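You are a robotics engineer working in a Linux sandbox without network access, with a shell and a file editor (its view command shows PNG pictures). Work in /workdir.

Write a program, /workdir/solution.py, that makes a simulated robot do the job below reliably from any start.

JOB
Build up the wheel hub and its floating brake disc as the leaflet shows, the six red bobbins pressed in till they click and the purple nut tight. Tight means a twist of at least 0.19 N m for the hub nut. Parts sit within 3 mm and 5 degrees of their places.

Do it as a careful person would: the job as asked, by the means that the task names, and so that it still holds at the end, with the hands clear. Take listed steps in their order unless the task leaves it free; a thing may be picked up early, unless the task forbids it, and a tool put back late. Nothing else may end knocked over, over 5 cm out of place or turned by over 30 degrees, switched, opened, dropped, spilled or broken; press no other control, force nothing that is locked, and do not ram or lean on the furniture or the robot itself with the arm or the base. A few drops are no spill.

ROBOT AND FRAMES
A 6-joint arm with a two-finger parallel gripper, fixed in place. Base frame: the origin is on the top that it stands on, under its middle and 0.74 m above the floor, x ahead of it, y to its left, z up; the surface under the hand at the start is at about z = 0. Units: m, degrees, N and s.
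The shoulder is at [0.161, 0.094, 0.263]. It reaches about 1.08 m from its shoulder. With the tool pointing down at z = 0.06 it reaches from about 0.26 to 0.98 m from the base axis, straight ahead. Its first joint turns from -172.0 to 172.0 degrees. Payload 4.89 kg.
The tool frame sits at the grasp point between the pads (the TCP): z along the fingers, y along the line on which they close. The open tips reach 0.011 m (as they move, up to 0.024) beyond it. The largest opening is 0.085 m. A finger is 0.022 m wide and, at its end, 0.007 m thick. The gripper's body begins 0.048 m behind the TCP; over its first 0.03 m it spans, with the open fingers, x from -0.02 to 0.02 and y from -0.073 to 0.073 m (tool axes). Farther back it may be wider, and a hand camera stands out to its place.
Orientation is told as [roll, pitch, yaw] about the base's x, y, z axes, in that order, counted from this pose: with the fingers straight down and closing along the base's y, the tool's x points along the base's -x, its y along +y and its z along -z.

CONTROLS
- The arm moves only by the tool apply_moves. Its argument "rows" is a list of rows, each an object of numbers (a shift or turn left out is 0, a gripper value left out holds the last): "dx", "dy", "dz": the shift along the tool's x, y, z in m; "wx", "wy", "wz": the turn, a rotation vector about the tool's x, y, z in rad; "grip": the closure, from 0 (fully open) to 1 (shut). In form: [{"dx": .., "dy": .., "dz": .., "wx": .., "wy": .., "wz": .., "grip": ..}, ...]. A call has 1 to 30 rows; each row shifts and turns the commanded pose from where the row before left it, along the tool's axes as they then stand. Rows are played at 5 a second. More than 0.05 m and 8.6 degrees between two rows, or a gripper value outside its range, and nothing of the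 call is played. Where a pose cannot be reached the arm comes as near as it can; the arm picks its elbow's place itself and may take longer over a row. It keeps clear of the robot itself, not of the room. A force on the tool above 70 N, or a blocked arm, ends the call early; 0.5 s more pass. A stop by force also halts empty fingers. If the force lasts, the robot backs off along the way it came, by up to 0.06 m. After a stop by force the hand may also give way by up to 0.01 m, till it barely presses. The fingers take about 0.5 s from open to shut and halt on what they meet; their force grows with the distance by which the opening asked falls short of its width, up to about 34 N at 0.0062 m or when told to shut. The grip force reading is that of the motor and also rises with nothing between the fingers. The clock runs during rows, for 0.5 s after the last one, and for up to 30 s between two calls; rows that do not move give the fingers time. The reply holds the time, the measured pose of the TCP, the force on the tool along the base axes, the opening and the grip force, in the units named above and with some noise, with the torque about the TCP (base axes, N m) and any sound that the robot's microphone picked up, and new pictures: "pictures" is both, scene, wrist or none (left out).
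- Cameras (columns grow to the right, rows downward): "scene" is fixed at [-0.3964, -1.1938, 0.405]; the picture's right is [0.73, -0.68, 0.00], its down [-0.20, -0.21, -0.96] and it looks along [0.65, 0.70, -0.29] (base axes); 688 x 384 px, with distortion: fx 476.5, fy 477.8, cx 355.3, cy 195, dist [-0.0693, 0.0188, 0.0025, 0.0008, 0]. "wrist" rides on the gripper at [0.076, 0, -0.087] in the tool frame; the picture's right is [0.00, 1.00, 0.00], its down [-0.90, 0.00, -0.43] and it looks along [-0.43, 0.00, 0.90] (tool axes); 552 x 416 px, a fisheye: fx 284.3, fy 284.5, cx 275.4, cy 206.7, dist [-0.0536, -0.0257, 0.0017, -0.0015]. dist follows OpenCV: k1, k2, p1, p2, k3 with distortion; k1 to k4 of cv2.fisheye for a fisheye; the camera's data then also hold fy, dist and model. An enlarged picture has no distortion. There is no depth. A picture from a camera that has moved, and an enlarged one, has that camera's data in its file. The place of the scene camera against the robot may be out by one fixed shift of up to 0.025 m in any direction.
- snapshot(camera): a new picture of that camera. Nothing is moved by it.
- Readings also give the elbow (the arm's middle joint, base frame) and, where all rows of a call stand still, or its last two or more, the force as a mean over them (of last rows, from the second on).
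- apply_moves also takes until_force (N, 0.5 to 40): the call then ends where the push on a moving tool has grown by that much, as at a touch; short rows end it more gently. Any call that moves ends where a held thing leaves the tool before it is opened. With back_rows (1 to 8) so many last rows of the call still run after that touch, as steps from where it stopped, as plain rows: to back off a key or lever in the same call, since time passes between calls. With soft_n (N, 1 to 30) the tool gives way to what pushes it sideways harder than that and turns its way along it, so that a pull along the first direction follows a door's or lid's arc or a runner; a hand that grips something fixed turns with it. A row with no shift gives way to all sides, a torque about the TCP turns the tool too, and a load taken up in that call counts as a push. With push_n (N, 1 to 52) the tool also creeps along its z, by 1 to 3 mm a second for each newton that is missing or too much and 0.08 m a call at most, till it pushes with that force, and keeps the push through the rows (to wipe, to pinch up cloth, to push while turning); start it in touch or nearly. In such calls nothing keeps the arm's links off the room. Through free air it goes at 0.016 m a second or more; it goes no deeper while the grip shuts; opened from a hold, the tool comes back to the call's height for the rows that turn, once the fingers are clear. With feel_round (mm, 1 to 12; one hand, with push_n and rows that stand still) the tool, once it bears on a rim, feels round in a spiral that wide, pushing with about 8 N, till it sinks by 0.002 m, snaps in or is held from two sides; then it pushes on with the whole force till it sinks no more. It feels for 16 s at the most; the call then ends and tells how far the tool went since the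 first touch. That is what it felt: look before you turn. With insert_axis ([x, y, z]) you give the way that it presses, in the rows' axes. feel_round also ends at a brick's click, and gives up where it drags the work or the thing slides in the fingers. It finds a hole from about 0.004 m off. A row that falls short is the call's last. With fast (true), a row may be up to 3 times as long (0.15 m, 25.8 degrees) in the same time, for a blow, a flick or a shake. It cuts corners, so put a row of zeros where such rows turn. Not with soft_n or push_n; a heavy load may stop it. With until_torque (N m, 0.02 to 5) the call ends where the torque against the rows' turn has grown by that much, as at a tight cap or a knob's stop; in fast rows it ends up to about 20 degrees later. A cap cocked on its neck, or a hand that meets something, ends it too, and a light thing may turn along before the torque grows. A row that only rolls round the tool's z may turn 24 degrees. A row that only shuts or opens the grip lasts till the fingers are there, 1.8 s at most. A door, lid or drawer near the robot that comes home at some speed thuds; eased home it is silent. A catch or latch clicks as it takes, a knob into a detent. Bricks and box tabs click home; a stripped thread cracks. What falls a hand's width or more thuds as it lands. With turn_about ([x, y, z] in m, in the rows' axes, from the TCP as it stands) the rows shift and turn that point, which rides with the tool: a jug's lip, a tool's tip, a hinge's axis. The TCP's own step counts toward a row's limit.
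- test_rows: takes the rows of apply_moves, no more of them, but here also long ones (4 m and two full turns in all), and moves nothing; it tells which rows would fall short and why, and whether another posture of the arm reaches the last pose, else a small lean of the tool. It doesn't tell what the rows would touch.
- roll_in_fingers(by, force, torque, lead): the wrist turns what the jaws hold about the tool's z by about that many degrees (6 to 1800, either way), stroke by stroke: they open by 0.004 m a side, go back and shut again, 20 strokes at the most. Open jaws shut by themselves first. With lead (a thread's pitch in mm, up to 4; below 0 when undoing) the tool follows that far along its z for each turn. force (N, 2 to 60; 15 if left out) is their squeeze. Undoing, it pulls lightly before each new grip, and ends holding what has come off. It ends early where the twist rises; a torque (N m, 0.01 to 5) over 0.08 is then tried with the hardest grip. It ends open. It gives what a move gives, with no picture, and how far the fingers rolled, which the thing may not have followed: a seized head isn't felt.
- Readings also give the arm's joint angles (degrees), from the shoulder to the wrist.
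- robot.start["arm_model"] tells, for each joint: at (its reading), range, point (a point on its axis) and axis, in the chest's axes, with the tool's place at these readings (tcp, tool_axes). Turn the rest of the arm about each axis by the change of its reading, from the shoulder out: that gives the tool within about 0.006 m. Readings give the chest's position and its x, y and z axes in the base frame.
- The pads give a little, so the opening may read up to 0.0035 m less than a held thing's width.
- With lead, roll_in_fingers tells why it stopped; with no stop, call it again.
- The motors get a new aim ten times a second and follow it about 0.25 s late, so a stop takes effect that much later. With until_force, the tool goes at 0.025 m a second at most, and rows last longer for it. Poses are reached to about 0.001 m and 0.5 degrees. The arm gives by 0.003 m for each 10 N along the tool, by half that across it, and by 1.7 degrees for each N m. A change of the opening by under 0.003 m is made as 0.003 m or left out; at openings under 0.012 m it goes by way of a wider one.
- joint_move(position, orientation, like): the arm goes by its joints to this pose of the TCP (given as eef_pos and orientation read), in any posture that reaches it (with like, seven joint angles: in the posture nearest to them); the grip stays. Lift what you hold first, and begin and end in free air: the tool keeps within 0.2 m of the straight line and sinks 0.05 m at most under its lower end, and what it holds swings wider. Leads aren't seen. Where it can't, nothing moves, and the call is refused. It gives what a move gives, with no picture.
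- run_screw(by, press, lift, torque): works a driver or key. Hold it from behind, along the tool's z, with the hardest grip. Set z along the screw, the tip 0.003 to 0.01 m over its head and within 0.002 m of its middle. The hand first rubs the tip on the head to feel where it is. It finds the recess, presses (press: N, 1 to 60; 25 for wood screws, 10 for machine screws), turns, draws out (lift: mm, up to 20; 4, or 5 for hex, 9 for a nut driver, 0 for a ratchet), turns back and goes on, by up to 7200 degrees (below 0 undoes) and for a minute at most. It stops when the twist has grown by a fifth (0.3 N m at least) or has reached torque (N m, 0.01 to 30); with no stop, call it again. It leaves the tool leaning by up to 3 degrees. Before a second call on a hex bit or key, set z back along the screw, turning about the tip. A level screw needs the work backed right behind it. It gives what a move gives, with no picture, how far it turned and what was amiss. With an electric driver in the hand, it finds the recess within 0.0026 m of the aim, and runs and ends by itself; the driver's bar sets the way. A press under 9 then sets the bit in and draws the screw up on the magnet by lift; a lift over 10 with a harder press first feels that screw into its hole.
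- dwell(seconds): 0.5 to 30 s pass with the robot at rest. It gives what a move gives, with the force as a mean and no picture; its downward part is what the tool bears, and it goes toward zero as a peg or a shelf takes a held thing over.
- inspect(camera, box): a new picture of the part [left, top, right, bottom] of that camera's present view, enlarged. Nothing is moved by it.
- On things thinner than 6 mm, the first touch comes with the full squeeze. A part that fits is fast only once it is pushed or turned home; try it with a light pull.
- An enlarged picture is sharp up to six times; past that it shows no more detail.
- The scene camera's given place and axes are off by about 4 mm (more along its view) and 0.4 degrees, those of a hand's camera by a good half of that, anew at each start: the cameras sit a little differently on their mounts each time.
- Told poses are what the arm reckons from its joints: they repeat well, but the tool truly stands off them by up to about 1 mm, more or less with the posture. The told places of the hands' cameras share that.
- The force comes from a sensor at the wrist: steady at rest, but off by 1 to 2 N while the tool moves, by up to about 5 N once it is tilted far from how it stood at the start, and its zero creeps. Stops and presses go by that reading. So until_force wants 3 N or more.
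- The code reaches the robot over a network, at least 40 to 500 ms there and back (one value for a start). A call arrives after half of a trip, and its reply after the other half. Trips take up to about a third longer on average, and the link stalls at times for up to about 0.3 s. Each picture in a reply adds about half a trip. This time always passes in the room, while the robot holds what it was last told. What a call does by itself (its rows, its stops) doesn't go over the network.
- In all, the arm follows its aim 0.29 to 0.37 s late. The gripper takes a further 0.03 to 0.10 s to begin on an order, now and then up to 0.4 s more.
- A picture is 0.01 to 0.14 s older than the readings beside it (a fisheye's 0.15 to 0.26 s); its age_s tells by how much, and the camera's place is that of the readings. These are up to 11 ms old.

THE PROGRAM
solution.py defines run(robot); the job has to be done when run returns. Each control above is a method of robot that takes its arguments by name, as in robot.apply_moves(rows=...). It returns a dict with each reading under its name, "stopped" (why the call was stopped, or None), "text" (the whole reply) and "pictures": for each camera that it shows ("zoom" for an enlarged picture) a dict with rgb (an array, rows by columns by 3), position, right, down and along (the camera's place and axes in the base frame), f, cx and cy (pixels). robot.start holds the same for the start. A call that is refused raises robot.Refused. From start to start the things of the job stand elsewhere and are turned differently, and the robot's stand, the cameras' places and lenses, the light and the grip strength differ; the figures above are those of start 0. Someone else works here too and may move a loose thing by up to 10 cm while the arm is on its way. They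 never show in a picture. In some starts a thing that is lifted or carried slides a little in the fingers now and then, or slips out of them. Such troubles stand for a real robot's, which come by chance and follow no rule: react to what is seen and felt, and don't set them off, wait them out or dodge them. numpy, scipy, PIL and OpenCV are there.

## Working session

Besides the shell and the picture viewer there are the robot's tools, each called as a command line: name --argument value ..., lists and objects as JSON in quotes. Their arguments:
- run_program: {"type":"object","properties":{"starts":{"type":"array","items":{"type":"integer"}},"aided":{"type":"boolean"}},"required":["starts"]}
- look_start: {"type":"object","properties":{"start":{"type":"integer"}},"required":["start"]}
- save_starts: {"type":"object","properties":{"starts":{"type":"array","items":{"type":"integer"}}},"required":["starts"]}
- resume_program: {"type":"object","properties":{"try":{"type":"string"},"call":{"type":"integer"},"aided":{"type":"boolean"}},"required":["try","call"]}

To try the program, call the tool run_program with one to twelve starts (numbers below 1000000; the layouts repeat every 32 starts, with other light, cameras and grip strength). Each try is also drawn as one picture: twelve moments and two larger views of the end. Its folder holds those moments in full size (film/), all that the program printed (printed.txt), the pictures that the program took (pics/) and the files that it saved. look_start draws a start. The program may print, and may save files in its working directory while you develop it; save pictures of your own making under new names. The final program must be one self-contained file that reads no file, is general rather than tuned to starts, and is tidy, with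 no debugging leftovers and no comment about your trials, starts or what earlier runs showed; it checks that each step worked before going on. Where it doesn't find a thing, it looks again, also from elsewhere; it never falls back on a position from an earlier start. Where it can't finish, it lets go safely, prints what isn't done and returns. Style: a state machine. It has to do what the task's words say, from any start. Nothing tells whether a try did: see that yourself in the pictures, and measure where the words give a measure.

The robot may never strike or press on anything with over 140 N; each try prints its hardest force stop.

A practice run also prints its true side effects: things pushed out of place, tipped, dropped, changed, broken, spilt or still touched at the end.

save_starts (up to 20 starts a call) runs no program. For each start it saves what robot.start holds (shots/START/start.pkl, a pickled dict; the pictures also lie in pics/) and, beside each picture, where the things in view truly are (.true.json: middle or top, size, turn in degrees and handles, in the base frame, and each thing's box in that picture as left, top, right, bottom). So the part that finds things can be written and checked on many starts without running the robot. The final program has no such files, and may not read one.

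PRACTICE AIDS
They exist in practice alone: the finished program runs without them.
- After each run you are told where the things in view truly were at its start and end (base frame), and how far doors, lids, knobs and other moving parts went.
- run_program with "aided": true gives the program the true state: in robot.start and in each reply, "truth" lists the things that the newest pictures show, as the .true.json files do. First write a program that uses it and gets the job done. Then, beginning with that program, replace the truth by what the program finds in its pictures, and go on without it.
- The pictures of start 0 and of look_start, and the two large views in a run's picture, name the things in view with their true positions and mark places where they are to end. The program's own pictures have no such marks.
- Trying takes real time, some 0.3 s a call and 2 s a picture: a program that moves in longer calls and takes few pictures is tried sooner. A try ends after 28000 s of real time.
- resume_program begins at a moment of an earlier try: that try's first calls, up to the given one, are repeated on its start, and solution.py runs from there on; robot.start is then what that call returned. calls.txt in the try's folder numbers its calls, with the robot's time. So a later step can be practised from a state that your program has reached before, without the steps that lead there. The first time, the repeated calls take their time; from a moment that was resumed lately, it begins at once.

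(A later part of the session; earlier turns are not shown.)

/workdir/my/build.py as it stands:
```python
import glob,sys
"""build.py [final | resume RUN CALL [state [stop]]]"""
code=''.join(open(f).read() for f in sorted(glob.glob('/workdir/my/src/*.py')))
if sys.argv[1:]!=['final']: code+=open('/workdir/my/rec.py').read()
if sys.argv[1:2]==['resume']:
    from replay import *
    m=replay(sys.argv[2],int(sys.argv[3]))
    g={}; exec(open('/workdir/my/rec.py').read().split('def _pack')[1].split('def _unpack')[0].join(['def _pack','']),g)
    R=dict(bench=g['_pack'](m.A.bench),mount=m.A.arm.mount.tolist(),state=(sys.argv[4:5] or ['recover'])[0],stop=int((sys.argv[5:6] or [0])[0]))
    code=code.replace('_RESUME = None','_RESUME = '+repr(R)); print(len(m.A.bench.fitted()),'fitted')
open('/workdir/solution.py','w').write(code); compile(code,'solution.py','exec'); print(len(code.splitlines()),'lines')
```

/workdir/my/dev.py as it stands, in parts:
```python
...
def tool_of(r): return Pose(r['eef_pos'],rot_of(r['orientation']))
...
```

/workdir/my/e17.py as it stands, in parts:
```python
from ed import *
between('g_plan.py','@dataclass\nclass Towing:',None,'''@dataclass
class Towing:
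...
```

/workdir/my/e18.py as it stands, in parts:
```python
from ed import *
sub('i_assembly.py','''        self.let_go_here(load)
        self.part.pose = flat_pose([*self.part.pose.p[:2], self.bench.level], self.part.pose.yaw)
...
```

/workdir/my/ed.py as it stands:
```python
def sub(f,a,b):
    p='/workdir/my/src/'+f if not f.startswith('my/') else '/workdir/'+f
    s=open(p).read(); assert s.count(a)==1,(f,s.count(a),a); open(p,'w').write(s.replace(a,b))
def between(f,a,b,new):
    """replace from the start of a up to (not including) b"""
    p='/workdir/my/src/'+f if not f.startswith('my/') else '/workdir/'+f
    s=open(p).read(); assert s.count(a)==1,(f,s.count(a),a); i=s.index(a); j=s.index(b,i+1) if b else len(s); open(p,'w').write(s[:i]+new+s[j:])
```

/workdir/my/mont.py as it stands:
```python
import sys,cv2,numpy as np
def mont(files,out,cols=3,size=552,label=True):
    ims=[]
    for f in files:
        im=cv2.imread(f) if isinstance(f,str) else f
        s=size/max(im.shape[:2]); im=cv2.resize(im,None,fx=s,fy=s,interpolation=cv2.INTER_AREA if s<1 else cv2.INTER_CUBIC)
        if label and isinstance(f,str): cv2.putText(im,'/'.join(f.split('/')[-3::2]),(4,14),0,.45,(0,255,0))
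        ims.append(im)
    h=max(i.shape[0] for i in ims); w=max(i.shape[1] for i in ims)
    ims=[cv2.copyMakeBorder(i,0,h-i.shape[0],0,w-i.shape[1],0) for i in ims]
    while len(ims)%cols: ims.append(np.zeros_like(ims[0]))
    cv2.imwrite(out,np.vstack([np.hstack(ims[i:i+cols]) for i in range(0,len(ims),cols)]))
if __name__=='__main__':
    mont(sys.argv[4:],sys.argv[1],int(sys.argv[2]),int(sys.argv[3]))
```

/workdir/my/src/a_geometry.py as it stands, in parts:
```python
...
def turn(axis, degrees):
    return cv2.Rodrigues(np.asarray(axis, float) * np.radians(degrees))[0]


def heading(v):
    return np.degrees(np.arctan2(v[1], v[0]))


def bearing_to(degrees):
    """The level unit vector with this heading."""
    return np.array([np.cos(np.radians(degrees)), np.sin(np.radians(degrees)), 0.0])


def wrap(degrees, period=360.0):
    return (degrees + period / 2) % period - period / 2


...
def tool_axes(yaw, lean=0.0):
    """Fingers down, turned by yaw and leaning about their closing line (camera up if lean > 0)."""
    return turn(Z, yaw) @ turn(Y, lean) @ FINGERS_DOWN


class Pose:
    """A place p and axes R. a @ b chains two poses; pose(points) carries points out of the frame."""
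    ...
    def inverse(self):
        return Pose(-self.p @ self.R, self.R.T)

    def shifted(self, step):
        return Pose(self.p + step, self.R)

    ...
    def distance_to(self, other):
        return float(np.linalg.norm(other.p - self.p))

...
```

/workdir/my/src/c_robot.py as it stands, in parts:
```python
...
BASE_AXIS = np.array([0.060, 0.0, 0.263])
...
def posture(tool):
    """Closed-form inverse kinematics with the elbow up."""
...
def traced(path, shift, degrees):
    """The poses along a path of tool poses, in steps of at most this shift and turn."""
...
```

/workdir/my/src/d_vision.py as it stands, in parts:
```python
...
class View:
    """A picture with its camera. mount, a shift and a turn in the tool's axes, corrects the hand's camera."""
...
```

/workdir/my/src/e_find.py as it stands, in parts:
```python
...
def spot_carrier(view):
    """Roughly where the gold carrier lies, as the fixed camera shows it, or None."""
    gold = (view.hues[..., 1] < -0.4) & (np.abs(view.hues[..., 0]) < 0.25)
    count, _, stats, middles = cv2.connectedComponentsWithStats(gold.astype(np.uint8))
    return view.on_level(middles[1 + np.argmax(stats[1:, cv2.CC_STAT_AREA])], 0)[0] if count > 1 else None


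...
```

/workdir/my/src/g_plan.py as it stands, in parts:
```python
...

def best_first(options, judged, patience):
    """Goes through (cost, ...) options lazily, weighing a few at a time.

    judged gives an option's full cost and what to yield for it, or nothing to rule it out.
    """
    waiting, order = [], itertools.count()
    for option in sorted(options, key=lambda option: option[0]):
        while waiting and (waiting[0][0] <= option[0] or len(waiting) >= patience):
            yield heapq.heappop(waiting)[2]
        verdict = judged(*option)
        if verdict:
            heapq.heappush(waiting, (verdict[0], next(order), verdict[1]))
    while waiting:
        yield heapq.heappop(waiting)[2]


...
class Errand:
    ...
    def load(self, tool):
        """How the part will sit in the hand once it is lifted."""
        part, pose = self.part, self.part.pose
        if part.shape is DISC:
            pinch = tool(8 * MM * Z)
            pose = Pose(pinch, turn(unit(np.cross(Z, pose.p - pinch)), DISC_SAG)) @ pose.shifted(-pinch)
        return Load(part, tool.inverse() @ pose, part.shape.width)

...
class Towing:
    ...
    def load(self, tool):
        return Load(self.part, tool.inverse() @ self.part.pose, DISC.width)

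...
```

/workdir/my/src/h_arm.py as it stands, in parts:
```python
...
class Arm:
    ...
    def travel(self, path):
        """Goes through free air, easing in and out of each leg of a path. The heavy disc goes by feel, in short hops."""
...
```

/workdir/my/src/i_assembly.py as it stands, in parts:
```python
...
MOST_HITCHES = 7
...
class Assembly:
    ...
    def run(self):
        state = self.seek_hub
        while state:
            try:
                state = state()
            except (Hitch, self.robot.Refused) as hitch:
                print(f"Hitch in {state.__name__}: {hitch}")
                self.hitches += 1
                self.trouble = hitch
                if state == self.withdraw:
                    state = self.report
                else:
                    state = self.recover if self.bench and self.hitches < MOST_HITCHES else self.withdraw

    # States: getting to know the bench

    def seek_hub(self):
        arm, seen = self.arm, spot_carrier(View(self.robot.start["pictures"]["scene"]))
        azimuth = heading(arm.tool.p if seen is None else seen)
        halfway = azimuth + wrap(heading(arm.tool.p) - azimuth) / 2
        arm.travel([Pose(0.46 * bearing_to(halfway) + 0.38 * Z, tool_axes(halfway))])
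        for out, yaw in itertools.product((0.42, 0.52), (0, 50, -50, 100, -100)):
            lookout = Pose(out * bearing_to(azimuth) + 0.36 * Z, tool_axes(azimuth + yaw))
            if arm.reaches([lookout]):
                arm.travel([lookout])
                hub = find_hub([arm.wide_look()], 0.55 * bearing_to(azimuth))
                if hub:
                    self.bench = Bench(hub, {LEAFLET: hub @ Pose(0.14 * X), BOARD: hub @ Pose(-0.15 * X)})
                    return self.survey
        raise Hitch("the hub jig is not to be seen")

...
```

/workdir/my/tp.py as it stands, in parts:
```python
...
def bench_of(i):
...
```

```bash
cd /workdir; cat my/dev.py | head -60; ls shots | wc -l; cat > my/t_start.py <<'EOF'
from dev import *
from tp import bench_of
for i in sorted(int(x) for x in os.listdir('/workdir/shots')):
    S=pickle.load(open(f'/workdir/shots/{i}/start.pkl','rb'))
    tool=tool_of(S); seen=spot_carrier(View(S['pictures']['scene']))
    az=heading(tool.p if seen is None else seen); half=az+wrap(heading(tool.p)-az)/2
    via=Pose(0.46*bearing_to(half)+0.38*Z,tool_axes(half))
    st=max(posture(p).strain for p in traced([tool,via],0.02,5))
    B=bench_of(i)
    print(i,tool.p.round(2),f"j1 {S['joint angles'][0]:.0f} az {az:.0f} strain0 {posture(tool).strain:.2f} max {st:.2f}", 'hubframe', B and B.hub.inverse()(tool.p).round(2), B and B.hub.p.round(2)[:2], B and round(B.hub.yaw))
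EOF
sed -i '1a import os' my/t_start.py; python3 my/t_start.py
```

```text
import sys,glob,pickle,json,types,re
sys.path.insert(0,'/workdir/my')
import numpy as np,cv2
np.set_printoptions(precision=4,suppress=True,linewidth=200)
src=''.join(open(f).read() for f in sorted(glob.glob('/workdir/my/src/*.py')))
sol=types.ModuleType('sol'); sys.modules['sol']=sol
import linecache; linecache.cache['sol.py']=(len(src),None,src.splitlines(True),'sol.py')
exec(compile(src,'sol.py','exec'),sol.__dict__)
from sol import *
from mont import mont
from base import rot_of
def tool_of(r): return Pose(r['eef_pos'],rot_of(r['orientation']))
def view_of(r,cam='wrist',mount=np.zeros(6),pic=None): return View(pic or r['pictures'][cam],tool_of(r),r['opening'],mount)
def draw(v,items=(),mask=True):
    im=(255*(v.rgb[...,::-1]/255)**.75).astype(np.uint8).copy()
    if mask: im[v.usable<.5]=im[v.usable<.5]//2+np.array([60,0,0],np.uint8)
    for sh,pose in items:
        P=pose(sh.outline[:,:3]) if sh is not BOBBIN else pose(np.vstack([circle(8.5,19)[:,:3],circle(8.5,10)[:,:3],circle(4.8,1,count=20)[:,:3]]))
        for u,o in zip(v.project(P),v.sees(P,placed(sh.solids,pose))):
            if abs(u).max()<3000: cv2.circle(im,tuple(int(round(c*16)) for c in u),14,(0,255,0) if o else (255,0,255),-1,cv2.LINE_AA,4)
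    return im
NAMES={'disc carrier':CARRIER,'floating brake disc':DISC,'toothed ring':TOOTHED_RING,'wheel bearing':BEARING,'bearing spacer':SPACER,'disc bobbin':BOBBIN,'hub nut':NUT}
def truth_of(i):
    T={}
    L=json.load(open(f'/workdir/shots/{i}/pics/000_scene.true.json'))['things']+json.load(open(f'/workdir/shots/{i}/pics/000_wrist.true.json'))['things']
    for f in glob.glob(f'/workdir/runs/014_start{i}/survey.pkl'):
        for r in pickle.load(open(f,'rb')): L+=r['truth']
    for x in L: T[x['name'],tuple(x['centre'])]=x
    return list(T.values())
def ps(p): return f"({p.p[0]*1000:.1f},{p.p[1]*1000:.1f},{p.p[2]*1000:.1f}) yaw {p.yaw:.1f} tilt {p.tilt:.1f}"
def unpack(v):
    rgb,p,R,f,c,model,dist,tp,tR,op,mount=v
    return View(dict(rgb=rgb,position=p,right=R[:,0],down=R[:,1],along=R[:,2],f=f[0],fy=f[1],cx=c[0],cy=c[1],model=model,dist=dist),Pose(tp,tR),op,mount)
def solids_of(L): return [Solid(a,b,c,Pose(p,R)) for a,b,c,p,R in L]
SH={s.name:s for s in (CARRIER,DISC,BOBBIN,TOOTHED_RING,BEARING,SPACER,NUT)}
32
0 [ 0.5  -0.27  0.38] j1 -47 az -67 strain0 0.00 max 0.00 hubframe [0.27 0.19 0.38] [ 0.23 -0.46] 0
1 [ 0.39 -0.22  0.3 ] j1 -53 az -11 strain0 0.00 max 0.00 hubframe [-0.21 -0.03  0.3 ] [ 0.52 -0.06] 45
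2 [ 0.17 -0.57  0.36] j1 -93 az -61 strain0 0.00 max 0.00 hubframe [-0.16 -0.11  0.36] [ 0.33 -0.46] 0
3 [ 0.4  -0.32  0.35] j1 -60 az -15 strain0 0.00 max 0.00 hubframe [-0.22 -0.1   0.35] [ 0.49 -0.09] 45
4 [ 0.16 -0.41  0.34] j1 -95 az -64 strain0 0.00 max 0.00 hubframe [-0.12  0.05  0.34] [ 0.28 -0.46] 0
5 [ 0.34 -0.5   0.38] j1 -74 az -18 strain0 0.00 max 0.00 hubframe [-0.44 -0.18  0.38] [ 0.52 -0.06] 45
6 [-0.02 -0.64  0.33] j1 -109 az -53 strain0 1.19 max 1.19 hubframe [-0.35 -0.29  0.33] [ 0.33 -0.36] 0
7 [ 0.1  -0.54  0.4 ] j1 -100 az -57 strain0 0.25 max 0.25 hubframe [-0.23 -0.13  0.4 ] [ 0.33 -0.41] 0
8 [ 0.3  -0.36  0.37] j1 -74 az -56 strain0 0.00 max 0.00 hubframe [-0.03 -0.05  0.37] [ 0.33 -0.31] 0
9 [ 0.43 -0.25  0.36] j1 -51 az -16 strain0 0.00 max 0.00 hubframe [-0.2  -0.02  0.36] [ 0.56 -0.09] 45
10 [ 0.46 -0.18  0.33] j1 -42 az -15 strain0 0.00 max 0.00 hubframe [-0.08  0.    0.33] [ 0.52 -0.13] 45
11 [-0.05  0.52  0.4 ] j1 88 az 81 strain0 0.00 max 0.00 hubframe [ 0.17 -0.06  0.4 ] [0.12 0.46] -180
12 [ 0.15 -0.61  0.32] j1 -94 az -69 strain0 0.00 max 0.03 hubframe [-0.13 -0.15  0.32] [ 0.28 -0.46] 0
13 [ 0.18 -0.52  0.29] j1 -92 az -63 strain0 0.00 max 0.00 hubframe [-0.15 -0.06  0.29] [ 0.33 -0.46] 0
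14 [0.56 0.4  0.34] j1 26 az 85 strain0 0.00 max 0.00 hubframe [-0.45  0.06  0.34] [0.12 0.46] -180
15 [ 0.5  -0.14  0.33] j1 -34 az -60 strain0 0.00 max 0.00 hubframe None None None
16 [ 0.53 -0.22  0.34] j1 -39 az -61 strain0 0.00 max 0.00 hubframe None None None
17 [-0.12 -0.77  0.3 ] j1 -113 az -65 strain0 1.20 max 2.02 hubframe None None None
18 [ 0.35 -0.37  0.35] j1 -69 az -62 strain0 0.00 max 0.00 hubframe [0.07 0.04 0.35] [ 0.28 -0.41] 0
19 [ 0.46 -0.32  0.35] j1 -54 az -20 strain0 0.00 max 0.00 hubframe [-0.18 -0.1   0.35] [ 0.52 -0.13] 45
20 [ 0.21 -0.58  0.32] j1 -88 az -61 strain0 0.00 max 0.00 hubframe [-0.12 -0.17  0.32] [ 0.33 -0.41] 0
21 [ 0.43 -0.21  0.36] j1 -48 az -60 strain0 0.00 max 0.00 hubframe None None None
22 [ 0.42 -0.33  0.35] j1 -59 az -62 strain0 0.00 max 0.00 hubframe [0.09 0.13 0.35] [ 0.33 -0.46] 0
23 [0.52 0.24 0.36] j1 13 az -17 strain0 0.00 max 0.00 hubframe None None None
24 [0.25 0.46 0.39] j1 52 az 79 strain0 0.00 max 0.00 hubframe [-0.18 -0.09  0.39] [0.06 0.52] -225
25 [0.25 0.41 0.29] j1 48 az 32 strain0 0.00 max 0.00 hubframe [0.13 0.16 0.29] [0.41 0.28] 90
26 [ 0.4  -0.2   0.33] j1 -51 az -14 strain0 0.00 max 0.00 hubframe [-0.19 -0.01  0.33] [ 0.52 -0.06] 45
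27 [ 0.06 -0.57  0.36] j1 -104 az -59 strain0 0.68 max 0.68 hubframe [-0.27 -0.16  0.36] [ 0.33 -0.41] 0
28 [ 0.4  -0.3   0.34] j1 -58 az -63 strain0 0.00 max 0.00 hubframe [0.07 0.16 0.34] [ 0.33 -0.46] 0
29 [ 0.46 -0.01  0.35] j1 -21 az -66 strain0 0.00 max 0.00 hubframe None None None
30 [0.54 0.28 0.39] j1 16 az -16 strain0 0.00 max 0.00 hubframe None None None
31 [ 0.19 -0.41  0.34] j1 -90 az -62 strain0 0.00 max 0.00 hubframe [-0.09  0.05  0.34] [ 0.28 -0.46] 0
```

```bash
cd /workdir/my; cat > e19.py <<'EOF'
from ed import *
between('i_assembly.py','    def seek_hub(self):','        for out, yaw in itertools.product((0.42','''    def seek_hub(self):
        """Goes high over the table, to the side where the fixed camera shows the work, and finds the hub jig."""
        arm, seen = self.arm, spot_carrier(View(self.robot.start["pictures"]["scene"]))
        azimuth = heading(arm.tool.p if seen is None else seen) + (0, 20, -20)[self.hitches % 3]
        arm.travel(next(filter(arm.reaches, high_ways(arm.aim, azimuth)), [arm.aim]))
''')
sub('i_assembly.py','''                else:
                    state = self.recover if self.bench and self.hitches < MOST_HITCHES else self.withdraw
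''','''                elif self.hitches >= MOST_HITCHES:
                    state = self.withdraw
                else:
                    state = self.recover if self.bench else self.seek_hub
''')
sub('g_plan.py','''def best_first(options''','''def high_ways(start, azimuth):
    """Paths, easiest first, that take the hand high over the table toward an azimuth. Some swivel clear of the post first."""
    apart, paths = wrap(azimuth - heading(start.p)), []
    for swivel, share in itertools.product((0, 0.2, 0.4), (0.5, 0.75)):
        toward = heading(start.p) + share * apart
        paths.append([Pose(BASE_AXIS, turn(Z, swivel * apart)) @ start.shifted(-BASE_AXIS),
                      Pose(0.46 * bearing_to(toward) + 0.38 * Z, tool_axes(toward))])
    return sorted(paths, key=lambda path: sum(posture(tool).strain ** 2 for tool in traced([start] + path, 0.02, 5)[2:]))


def best_first(options''')
EOF
python3 e19.py; cd ..; cat > my/t_start.py <<'EOF'
from dev import *
import os
for i in sorted(int(x) for x in os.listdir('/workdir/shots')):
    S=pickle.load(open(f'/workdir/shots/{i}/start.pkl','rb'))
    tool=tool_of(S); seen=spot_carrier(View(S['pictures']['scene']))
    az=heading(tool.p if seen is None else seen)
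    path=high_ways(tool,az)[0]
    st=[posture(p).strain for p in traced([tool]+path,0.04,10)]
    if max(st)>0 or tool.distance_to(path[0])>.001: print(i,tool.p.round(2),[p.p.round(2) for p in path],np.round(st,1))
EOF
python3 my/t_start.py; python3 my/build.py
```

```text
6 [-0.02 -0.64  0.33] [array([ 0.15, -0.64,  0.33]), array([ 0.21, -0.41,  0.38])] [1.2 0.9 0.7 0.5 0.3 0.1 0.  0.  0.  0.  0.  0.  0.  0. ]
7 [ 0.1  -0.54  0.4 ] [array([ 0.15, -0.54,  0.4 ]), array([ 0.17, -0.43,  0.38])] [0.2 0.  0.  0.  0.  0.  0.  0.  0.  0.  0. ]
17 [-0.12 -0.77  0.3 ] [array([ 0.06, -0.79,  0.3 ]), array([ 0.13, -0.44,  0.38])] [1.2 1.  0.8 0.5 0.2 0.  0.3 0.6 0.7 0.5 0.2 0.2 0.2 0.2 0.1 0.1]
27 [ 0.06 -0.57  0.36] [array([ 0.16, -0.56,  0.36]), array([ 0.15, -0.44,  0.38])] [0.7 0.3 0.  0.  0.  0.  0.  0.  0.  0.  0.  0.  0. ]
2005 lines
```

run_program --starts '[17,20,21,23,27,28,29,30]' --aided true

```text
start 17: the program ran to its end; ended at 1229 s after 596 calls; force stops 0; side effects: none; picture: runs/036_start17/film.png
truly, at the start (base frame, m): disc carrier middle [0.379, -0.799, 0.01], turned 160.0 degrees; floating brake disc middle [0.264, -0.118, 0.024], turned -67.0 degrees; toothed ring middle [0.409, -0.652, 0.005], turned -8.0 degrees; wheel bearing middle [0.083, -0.686, 0.005], turned 167.0 degrees; bearing spacer middle [0.084, -0.474, 0.008], turned -95.0 degrees; wheel bearing middle [0.157, -0.595, 0.005], turned -102.0 degrees; disc bobbin middle [0.27, -0.392, 0.018], turned 132.0 degrees; disc bobbin middle [0.358, -0.579, 0.01], turned 28.0 degrees; disc bobbin middle [0.289, -0.549, 0.01], turned -50.0 degrees; disc bobbin middle [0.031, -0.621, 0.01], turned 28.0 degrees; disc bobbin middle [0.252, -0.621, 0.01],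 turned 122.0 degrees; disc bobbin middle [0.27, -0.502, 0.01], turned -103.0 degrees; hub nut middle [0.562, -0.678, 0.006], turned -11.0 degrees
truly, at the end (base frame, m): disc carrier middle [0.33, -0.41, 0.046], turned 150.0 degrees; floating brake disc middle [0.33, -0.41, 0.043], turned 30.0 degrees; toothed ring middle [0.33, -0.41, 0.06], turned -17.0 degrees; wheel bearing middle [0.33, -0.41, 0.094], turned 166.0 degrees; bearing spacer middle [0.33, -0.41, 0.082], turned -94.0 degrees; wheel bearing middle [0.33, -0.41, 0.069], turned -101.0 degrees; disc bobbin middle [0.384, -0.378, 0.045], turned 132.0 degrees; disc bobbin middle [0.385, -0.441, 0.045], turned 28.0 degrees; disc bobbin middle [0.33, -0.473, 0.045], turned -51.0 degrees; disc bobbin middle [0.33, -0.347, 0.045], turned 119.0 degrees; disc bobbin middle [0.276, -0.442, 0.045], turned 122.0 degrees; disc bobbin middle [0.275, -0.379, 0.045], turned -103.0 degrees; hub nut middle [0.33, -0.41, 0.106], turned 2.0 degrees; leaflet middle [0.589, -0.41, 0.133], turned -90.0 degrees; bobbin board middle [0.18, -0.41, 0.009], turned -90.0 degrees; disc rest middle [0.264, -0.118, 0.011], turned -75.0 degrees
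The hub is built up: all six bobbins have clicked and the nu

start 20: the program ran to its end; ended at 1349 s after 659 calls; force stops 0; side effects: none; picture: runs/036_start20/film.png
truly, at the start (base frame, m): disc carrier middle [0.357, -0.62, 0.01], turned -90.0 degrees; floating brake disc middle [0.297, -0.135, 0.024], turned -81.0 degrees; toothed ring middle [0.06, -0.454, 0.005], turned 120.0 degrees; wheel bearing middle [0.115, -0.708, 0.005], turned 95.0 degrees; bearing spacer middle [0.316, -0.86, 0.008], turned -53.0 degrees; wheel bearing middle [0.35, -0.749, 0.005], turned 150.0 degrees; disc bobbin middle [0.397, -0.502, 0.01], turned -26.0 degrees; disc bobbin middle [0.1, -0.39, 0.01], turned 179.0 degrees; disc bobbin middle [0.274, -0.36, 0.018], turned -4.0 degrees; disc bobbin middle [0.44, -0.226, 0.01], turned -48.0 degrees; disc bobbin middle [0.213, -0.594, 0.01], turned -130.0 degrees; disc bobbin middle [0.261, -0.525, 0.01], turned 150.0 degrees; hub nut middle [0.436, -0.764, 0.006], turned 78.0 degrees; bobbin board middle [0.18, -0.41, 0.009], turned -90.0 degrees
truly, at the end (base frame, m): disc carrier middle [0.33, -0.41, 0.046], turned -89.0 degrees; floating brake disc middle [0.33, -0.41, 0.043], turned -29.0 degrees; toothed ring middle [0.33, -0.41, 0.06], turned 123.0 degrees; wheel bearing middle [0.33, -0.41, 0.094], turned 95.0 degrees; bearing spacer middle [0.33, -0.41, 0.082], turned -50.0 degrees; wheel bearing middle [0.33, -0.41, 0.069], turned 151.0 degrees; disc bobbin middle [0.385, -0.441, 0.045], turned 4.0 degrees; disc bobbin middle [0.275, -0.379, 0.045], turned 179.0 degrees; disc bobbin middle [0.329, -0.347, 0.045], turned -3.0 degrees; disc bobbin middle [0.384, -0.378, 0.045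], turned -47.0 degrees; disc bobbin middle [0.331, -0.473, 0.045], turned -131.0 degrees; disc bobbin middle [0.276, -0.442, 0.045], turned 150.0 degrees; hub nut middle [0.33, -0.41, 0.106], turned 79.0 degrees; leaflet middle [0.589, -0.41, 0.133], turned -90.0 degrees; bobbin board middle [0.18, -0.41, 0.009], turned -90.0 degrees; disc rest middle [0.298, -0.135, 0.011], turned -89.0 degrees
lower: the carrier has turned in the fingers | The hub is built up: all six bobbins have clicked and the nu

start 21: the program ran to its end; ended at 1121 s after 601 calls; force stops 0; side effects: none; picture: runs/036_start21/film.png
truly, at the start (base frame, m): disc carrier middle [0.379, -0.675, 0.01], turned -85.0 degrees; floating brake disc middle [0.253, -0.157, 0.024], turned -106.0 degrees; toothed ring middle [0.263, -0.884, 0.005], turned 124.0 degrees; wheel bearing middle [0.132, -0.644, 0.005], turned 91.0 degrees; bearing spacer middle [0.437, -0.879, 0.008], turned -103.0 degrees; wheel bearing middle [0.35, -0.82, 0.005], turned -90.0 degrees; disc bobbin middle [0.026, -0.511, 0.01], turned 174.0 degrees; disc bobbin middle [0.348, -0.569, 0.01], turned -100.0 degrees; disc bobbin middle [0.446, -0.553, 0.01], turned -161.0 degrees; disc bobbin middle [0.156, -0.76, 0.01], turned 138.0 degrees; disc bobbin middle [0.26, -0.571, 0.01], turned 118.0 degrees; disc bobbin middle [0.468, -0.815, 0.01], turned -4.0 degrees; hub nut middle [0.563, -0.791, 0.006], turned 22.0 degrees; disc rest middle [0.253, -0.157, 0.011], turned -114.0 degrees; leaflet middle [0.589, -0.46, 0.133], turned -90.0 degrees
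truly, at the end (base frame, m): disc carrier middle [0.33, -0.46, 0.046], turned -90.0 degrees; floating brake disc middle [0.33, -0.46, 0.043], turned -30.0 degrees; toothed ring middle [0.33, -0.46, 0.06], turned 124.0 degrees; wheel bearing middle [0.33, -0.46, 0.069], turned 85.0 degrees; bearing spacer middle [0.33, -0.46, 0.082], turned -104.0 degrees; wheel bearing middle [0.33, -0.46, 0.094], turned -32.0 degrees; disc bobbin middle [0.33, -0.397, 0.045], turned 175.0 degrees; disc bobbin middle [0.329, -0.523, 0.045], turned -101.0 degrees; disc bobbin middle [0.384, -0.492, 0.045], turned -161.0 degrees; disc bobbin middle [0.275, -0.428, 0.045], turned 137.0 degrees; disc bobbin middle [0.275, -0.491, 0.045], turned 117.0 degrees; disc bobbin middle [0.385, -0.429, 0.045], turned 41.0 degrees; hub nut middle [0.33, -0.46, 0.106], turned 30.0 degrees; leaflet middle [0.589, -0.46, 0.133], turned -90.0 degrees; bobbin board middle [0.18, -0.46, 0.009], turned -90.0 degrees; disc rest middle [0.253, -0.157, 0.011], turned -114.0 degrees
The hub is built up: all six bobbins have clicked and the nu

start 23: the program ran to its end; ended at 1162 s after 599 calls; force stops 0; side effects: none; picture: runs/036_start23/film.png
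truly, at the start (base frame, m): disc carrier middle [0.682, -0.201, 0.01], turned 139.0 degrees; floating brake disc middle [0.285, 0.139, 0.024], turned -37.0 degrees; toothed ring middle [0.842, -0.446, 0.005], turned -43.0 degrees; wheel bearing middle [0.919, -0.15, 0.005], turned -169.0 degrees; bearing spacer middle [0.944, -0.316, 0.008], turned 112.0 degrees; wheel bearing middle [0.811, -0.335, 0.005], turned -82.0 degrees; disc bobbin middle [0.358, -0.243, 0.01], turned -77.0 degrees; disc bobbin middle [0.647, -0.018, 0.01], turned -128.0 degrees; disc bobbin middle [0.37, 0.005, 0.01], turned -15.0 degrees; disc bobbin middle [0.619, -0.046, 0.01], turned -85.0 degrees; disc bobbin middle [0.493, 0.054, 0.01], turned -95.0 degrees; disc bobbin middle [0.548, -0.274, 0.01], turned -173.0 degrees; hub nut middle [0.843, -0.103, 0.006], turned 113.0 degrees; leaflet middle [0.696, 0.129, 0.133], turned -44.0 degrees; disc rest middle [0.285, 0.139, 0.011], turned -45.0 degrees
truly, at the end (base frame, m): disc carrier middle [0.523, -0.057, 0.046], turned -165.0 degrees; floating brake disc middle [0.523, -0.057, 0.043], turned 15.0 degrees; toothed ring middle [0.523, -0.057, 0.06], turned -38.0 degrees; wheel bearing middle [0.523, -0.057, 0.094], turned -167.0 degrees; bearing spacer middle [0.524, -0.057, 0.082], turned 112.0 degrees; wheel bearing middle [0.523, -0.056, 0.069], turned -76.0 degrees; disc bobbin middle [0.463, -0.073, 0.045], turned -77.0 degrees; disc bobbin middle [0.568, -0.101, 0.045], turned -128.0 degrees; disc bobbin middle [0.479, -0.012, 0.045], turned -15.0 degrees; disc bobbin middle [0.54, 0.004, 0.045], turned -85.0 degrees; disc bobbin middle [0.584, -0.04, 0.045], turned -96.0 degrees; disc bobbin middle [0.507, -0.118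, 0.045], turned -173.0 degrees; hub nut middle [0.523, -0.057, 0.106], turned 124.0 degrees; leaflet middle [0.696, 0.129, 0.133], turned -44.0 degrees; bobbin board middle [0.417, -0.163, 0.009], turned -45.0 degrees; disc rest middle [0.286, 0.139, 0.011], turned -44.0 degrees
The hub is built up: all six bobbins have clicked and the nu

start 27: the program ran to its end; ended at 1204 s after 614 calls; force stops 0; side effects: none; picture: runs/036_start27/film.png
truly, at the start (base frame, m): disc carrier middle [0.39, -0.638, 0.01], turned -77.0 degrees; floating brake disc middle [0.241, -0.11, 0.024], turned -101.0 degrees; toothed ring middle [0.258, -0.526, 0.005], turned 84.0 degrees; wheel bearing middle [0.121, -0.619, 0.005], turned -154.0 degrees; bearing spacer middle [0.144, -0.717, 0.008], turned 80.0 degrees; wheel bearing middle [0.257, -0.716, 0.005], turned -161.0 degrees; disc bobbin middle [0.338, -0.263, 0.01], turned 103.0 degrees; disc bobbin middle [0.129, -0.428, 0.01], turned 112.0 degrees; disc bobbin middle [0.119, -0.497, 0.01], turned 30.0 degrees; disc bobbin middle [0.256, -0.416, 0.018], turned 86.0 degrees; disc bobbin middle [0.39, -0.301, 0.008], turned -109.0 degrees; disc bobbin middle [0.153, -0.797, 0.01], turned 14.0 degrees; hub nut middle [0.528, -0.732, 0.006], turned -109.0 degrees; bobbin board middle [0.18, -0.41, 0.009], turned -90.0 degrees
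truly, at the end (base frame, m): disc carrier middle [0.33, -0.41, 0.046], turned -91.0 degrees; floating brake disc middle [0.33, -0.41, 0.043], turned -30.0 degrees; toothed ring middle [0.33, -0.41, 0.06], turned 88.0 degrees; wheel bearing middle [0.33, -0.41, 0.069], turned -155.0 degrees; bearing spacer middle [0.33, -0.41, 0.082], turned 79.0 degrees; wheel bearing middle [0.33, -0.41, 0.094], turned -160.0 degrees; disc bobbin middle [0.331, -0.347, 0.045], turned 102.0 degrees; disc bobbin middle [0.276, -0.378, 0.045], turned 111.0 degrees; disc bobbin middle [0.275, -0.441, 0.045], turned 45.0 degrees; disc bobbin middle [0.329, -0.473, 0.045], turned 86.0 degrees; disc bobbin middle [0.385, -0.379, 0.045], turned 98.0 degrees; disc bobbin middle [0.384, -0.442, 0.045], turned 14.0 degrees; hub nut middle [0.33, -0.41, 0.106], turned -103.0 degrees; leaflet middle [0.589, -0.41, 0.133], turned -90.0 degrees; bobbin board middle [0.18, -0.41, 0.009], turned -90.0 degrees; disc rest middle [0.242, -0.11, 0.011], turned -109.0 degrees
The hub is built up: all six bobbins have clicked and the nu

start 28: the program ran to its end; ended at 1489 s after 672 calls; force stops 0; side effects: none; picture: runs/036_start28/film.png
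truly, at the start (base frame, m): disc carrier middle [0.381, -0.71, 0.01], turned -50.0 degrees; floating brake disc middle [0.323, -0.175, 0.024], turned -112.0 degrees; toothed ring middle [0.098, -0.654, 0.005], turned 7.0 degrees; wheel bearing middle [0.428, -0.929, 0.005], turned -163.0 degrees; bearing spacer middle [0.239, -0.676, 0.008], turned -113.0 degrees; wheel bearing middle [0.161, -0.864, 0.005], turned -128.0 degrees; disc bobbin middle [0.346, -0.393, 0.018], turned 120.0 degrees; disc bobbin middle [0.435, -0.345, 0.01], turned 136.0 degrees; disc bobbin middle [0.35, -0.35, 0.01], turned 78.0 degrees; disc bobbin middle [0.106, -0.45, 0.01], turned 144.0 degrees; disc bobbin middle [0.368, -0.555, 0.01], turned 135.0 degrees; disc bobbin middle [0.119, -0.658, 0.019], turned -66.0 degrees; hub nut middle [0.558, -0.743, 0.006], turned -10.0 degrees; leaflet middle [0.589, -0.46, 0.133], turned -90.0 degrees; disc rest middle [0.323, -0.175, 0.011], turned -120.0 degrees; bobbin board middle [0.18, -0.46, 0.009], turned -90.0 degrees
truly, at the end (base frame, m): disc carrier middle [0.33, -0.46, 0.046], turned -90.0 degrees; floating brake disc middle [0.33, -0.46, 0.043], turned -30.0 degrees; toothed ring middle [0.33, -0.46, 0.06], turned 13.0 degrees; wheel bearing middle [0.33, -0.46, 0.094], turned -163.0 degrees; bearing spacer middle [0.33, -0.46, 0.082], turned -115.0 degrees; wheel bearing middle [0.33, -0.46, 0.069], turned -129.0 degrees; disc bobbin middle [0.384, -0.492, 0.045], turned 121.0 degrees; disc bobbin middle [0.385, -0.429, 0.045], turned 151.0 degrees; disc bobbin middle [0.33, -0.397, 0.045], turned 77.0 degrees; disc bobbin middle [0.275, -0.429, 0.045], turned 143.0 degrees; disc bobbin middle [0.33, -0.523, 0.045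], turned 169.0 degrees; disc bobbin middle [0.275, -0.492, 0.045], turned -65.0 degrees; hub nut middle [0.33, -0.46, 0.106], turned 5.0 degrees; bobbin board middle [0.18, -0.46, 0.009], turned -90.0 degrees; disc rest middle [0.323, -0.175, 0.011], turned -120.0 degrees
examine: the bobbin is not where it was seen | examine: the toothed ring is not where it was seen | The hub is built up: all six bobbins have clicked and the nu

start 29: the program ran to its end; ended at 1296 s after 597 calls; force stops 0; side effects: none; picture: runs/036_start29/film.png
truly, at the start (base frame, m): disc carrier middle [0.276, -0.644, 0.01], turned 167.0 degrees; floating brake disc middle [0.239, -0.165, 0.024], turned -101.0 degrees; toothed ring middle [0.234, -0.819, 0.005], turned -122.0 degrees; wheel bearing middle [0.101, -0.902, 0.005], turned -157.0 degrees; bearing spacer middle [0.152, -0.629, 0.008], turned 3.0 degrees; wheel bearing middle [0.445, -0.761, 0.005], turned 23.0 degrees; disc bobbin middle [0.011, -0.686, 0.01], turned -130.0 degrees; disc bobbin middle [0.336, -0.52, 0.01], turned -153.0 degrees; disc bobbin middle [-0.03, -0.484, 0.01], turned -29.0 degrees; disc bobbin middle [0.094, -0.788, 0.01], turned 98.0 degrees; disc bobbin middle [0.153, -0.702, 0.01], turned 63.0 degrees; disc bobbin middle [0.146, -0.34, 0.01], turned -158.0 degrees; hub nut middle [0.41, -0.932, 0.006], turned 18.0 degrees; disc rest middle [0.239, -0.165, 0.011], turned -109.0 degrees
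truly, at the end (base frame, m): disc carrier middle [0.23, -0.46, 0.046], turned 150.0 degrees; floating brake disc middle [0.23, -0.46, 0.043], turned -91.0 degrees; toothed ring middle [0.23, -0.46, 0.06], turned -129.0 degrees; wheel bearing middle [0.23, -0.46, 0.094], turned -158.0 degrees; wheel bearing middle [0.23, -0.46, 0.069], turned 23.0 degrees; disc bobbin middle [0.176, -0.428, 0.045], turned -130.0 degrees; disc bobbin middle [0.285, -0.429, 0.045], turned -138.0 degrees; disc bobbin middle [0.175, -0.491, 0.045], turned -30.0 degrees; disc bobbin middle [0.284, -0.492, 0.045], turned 83.0 degrees; disc bobbin middle [0.229, -0.523, 0.045], turned 62.0 degrees; disc bobbin middle [0.23, -0.397, 0.045], turned -159.0 degrees; hub nut middle [0.23, -0.46, 0.106], turned 20.0 degrees; leaflet middle [0.48, -0.462, 0.133], turned -91.0 degrees; bobbin board middle [0.08, -0.46, 0.009], turned -90.0 degrees; disc rest middle [0.239, -0.165, 0.011], turned -109.0 degrees
The hub is built up: all six bobbins have clicked and the nu

start 30: the program ran to its end; ended at 1344 s after 664 calls; force stops 0; side effects: none; picture: runs/036_start30/film.png
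truly, at the start (base frame, m): disc carrier middle [0.729, -0.202, 0.01], turned -131.0 degrees; floating brake disc middle [0.306, 0.144, 0.024], turned -41.0 degrees; toothed ring middle [0.59, -0.161, 0.005], turned -25.0 degrees; wheel bearing middle [0.491, -0.341, 0.005], turned 60.0 degrees; bearing spacer middle [0.644, -0.344, 0.008], turned -13.0 degrees; wheel bearing middle [0.569, -0.47, 0.005], turned 156.0 degrees; disc bobbin middle [0.309, -0.202, 0.01], turned 57.0 degrees; disc bobbin middle [0.483, -0.155, 0.01], turned 100.0 degrees; disc bobbin middle [0.591, 0.056, 0.01], turned -26.0 degrees; disc bobbin middle [0.456, 0.075, 0.01], turned 81.0 degrees; disc bobbin middle [0.831, -0.29, 0.01], turned 28.0 degrees; disc bobbin middle [0.394, -0.241, 0.01], turned -53.0 degrees; hub nut middle [0.928, -0.202, 0.006], turned -176.0 degrees; leaflet middle [0.706, 0.126, 0.133], turned -45.0 degrees
truly, at the end (base frame, m): disc carrier middle [0.523, -0.057, 0.046], turned -165.0 degrees; floating brake disc middle [0.523, -0.057, 0.043], turned -45.0 degrees; toothed ring middle [0.524, -0.057, 0.06], turned -35.0 degrees; wheel bearing middle [0.523, -0.056, 0.069], turned 60.0 degrees; bearing spacer middle [0.523, -0.056, 0.082], turned -14.0 degrees; wheel bearing middle [0.523, -0.057, 0.094], turned 154.0 degrees; disc bobbin middle [0.462, -0.072, 0.045], turned 42.0 degrees; disc bobbin middle [0.568, -0.102, 0.045], turned 106.0 degrees; disc bobbin middle [0.54, 0.004, 0.045], turned -42.0 degrees; disc bobbin middle [0.479, -0.012, 0.045], turned 96.0 degrees; disc bobbin middle [0.584, -0.041, 0.045], turned 28.0 degrees; disc bobbin middle [0.507, -0.117, 0.045], turned -53.0 degrees; hub nut middle [0.523, -0.057, 0.106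], turned -165.0 degrees; leaflet middle [0.706, 0.126, 0.133], turned -45.0 degrees; bobbin board middle [0.417, -0.163, 0.009], turned -45.0 degrees; disc rest middle [0.306, 0.145, 0.011], turned -49.0 degrees
The hub is built up: all six bobbins have clicked and the nu
```

```bash
cd /workdir; python3 my/health.py '036*'; grep -H Hitch runs/036*/dev.txt; python3 - <<'EOF'
import pickle,glob
for d in sorted(glob.glob('runs/03[56]*')):
    L=pickle.load(open(d+'/log.pkl','rb'))
    R=[r for a,k,r in L if a=='roll_in_fingers']
    if R: print(d[5:],[ (r['stopped'] or '-')[:140] for r in R][-1], R[-1]['eef_pos'][2])
print(R[-1]['text'])
EOF
grep -n -B12 -A14 "Hitch" runs/036_start20/dev.txt | cut -c1-170
```

```text
036_start17 low13 park2 press6/6@26 roll-T surv1 srch0 F: #114lowe.carr13 fit:
036_start20 low13 park4 press6/6@31 roll-T surv2 srch0 F: #130lowe.carr13 fit:
036_start21 low13 park3 press6/6@24 roll-T surv1 srch0 F: fit: rec.bobb.51 rec.carr.52 ref.carr.51 rec.bobb.52 rec.bobb.53
036_start23 low13 park3 press6/6@31 roll-T surv1 srch0 F: fit:
036_start27 low13 park3 press6/6@31 roll-T surv1 srch0 F: fit:
036_start28 low13 park4 press6/6@32 roll-T surv3 srch1 F: fit: rec.bobb.00 rec.bobb.00 rec.toot.00 rec.toot.08 rec.toot.00
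036_start29 low13 park3 press6/6@33 roll-T surv1 srch0 F: fit:
036_start30 low14 park3 press6/6@27 roll-T surv1 srch0 F: fit:
runs/036_start20/dev.txt:Hitch in lower: the carrier has turned in the fingers
runs/036_start28/dev.txt:Hitch in examine: the bobbin is not where it was seen
runs/036_start28/dev.txt:Hitch in examine: the toothed ring is not where it was seen
035_start10 the twist at the wrist rose to the torque asked for 0.1251
035_start13 the twist at the wrist rose to the torque asked for 0.1274
035_start15 the twist at the wrist rose to the torque asked for 0.1271
035_start16 the twist at the wrist rose to the torque asked for 0.1248
035_start18 the twist at the wrist rose to the torque asked for 0.1285
035_start24 the twist at the wrist rose to the torque asked for 0.1255
036_start17 the twist at the wrist rose to the torque asked for 0.1254
036_start20 the twist at the wrist rose to the torque asked for 0.1256
036_start21 the twist at the wrist rose to the torque asked for 0.129
036_start23 the twist at the wrist rose to the torque asked for 0.1271
036_start27 the twist at the wrist rose to the torque asked for 0.1269
036_start28 the twist at the wrist rose to the torque asked for 0.1269
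036_start29 the twist at the wrist rose to the torque asked for 0.129
036_start30 the twist at the wrist rose to the torque asked for 0.1244
time: 1324.6
eef_pos: [0.5233, -0.0571, 0.1244]
orientation: [0.4, 0.3, -29.5]
contact_force: [0.6, 0.4, -0.3]
mean force: [0.54, 0.57, -0.17]
moment: [-0.04, 0.09, 0.0]
opening: 0.0736
grasp_force: 0.1
joint angles: [-23.9, 14.3, 0.0, 127.4, 141.5, 89.6, 5.5]
elbow: [0.1589, -0.0359, 0.6748]
chest position: [0.0, 0.0001, 0.263]
chest axes: [[1.0, 0.0, 0.0], [0.0, 1.0, 0.0], [0.0, 0.0, 1.0]]
fingers rolled: 385.0
strokes: 5
stopped: the twist at the wrist rose to the torque asked for
35-#102 216s park bobbin
36-      #104 p=[0.2297, -0.7099, 0.0357] F=[0.0, -0.6, 0.2] M=[0.09, -0.01, 0.02] stopped in row 11: the force on the tool changed by as much as was ask
37-   left at (229.9,-709.4,-0.1)y0.0t0.2 goal (230.2,-709.2,0.0)y0.0t0.0
38-#106 226s examine carrier
39-   rec carr (357.7,-618.6,0.1)y29.5t0.1 d=[-0.4,-0.8,0.1] a=0.1 s=0.92 err=[0.7,1.4,-0.4]
40-#113 236s approach carrier
41-   fit lean 0 yaw -60 open 68 cost 0
42-   ref carr (357.7,-619.0,0.1)y29.6t0.0 d=[-0.0,-0.4,0.0] a=0.0 s=0.72 err=[0.7,1.0,-0.4]
43-#120 250s carry carrier
44-   ref carr (330.6,-408.0,121.7)y30.1t0.5 d=[0.3,0.8,0.6] a=0.4 s=0.73 err=[-0.4,1.0,1.1]
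45-#123 255s lower carrier
46-      #130 p=[0.3302, -0.4108, 0.078] F=[0.6, 2.8, 12.7] M=[0.04, 0.05, -0.01] stopped in row 6: the force on the tool changed by as much as was aske
47:Hitch in lower: the carrier has turned in the fingers
48-#131 272s recover carrier
49-      #132 p=[0.3302, -0.4107, 0.078] F=[-0.4, -1.7, -2.6] M=[0.28, -0.44, 0.56] stopped in row 4: the force on the tool changed by as much as was aske
50-      #133 p=[0.3301, -0.4105, 0.0784] F=[-0.4, -1.8, -2.6] M=[0.32, -0.44, 0.53] stopped in row 2: the force on the tool changed by as much as was aske
51-   cpu 16s
52-#136 298s survey carrier
53-#155 328s take_stock carrier
54-   carr[329,-408,41] brak[297,-136,22] bobb[228,-709,0] bobb[468,-689,0] bobb[98,-389,0] bobb[440,-227,0] bobb[490,-111,0] bobb[212,-593,0] toot[60,-453,0] bear[114,-7
55-   leaflet (163.7,-0.1,0.0)y-0.3t0.0 bobbin board (-150.7,-0.3,0.0)y0.1t0.0 disc rest (-33.9,273.6,0.0)y-269.5t0.0
56-#155 328s examine carrier
57-   rec carr (330.3,-409.2,35.7)y30.1t0.4 d=[1.7,-1.1,-5.3] a=0.4 s=0.83 err=[0.3,0.8,-0.8]
58-#161 349s examine brake disc
59-   rec brak (297.4,-134.5,22.0)y-21.5t0.2 d=[0.5,1.1,-0.0] a=0.2 s=0.99 err=[0.4,0.5,0.0]
60-#167 360s approach brake disc
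61-   fit lean 0 yaw -81 open 40 cost 0
```

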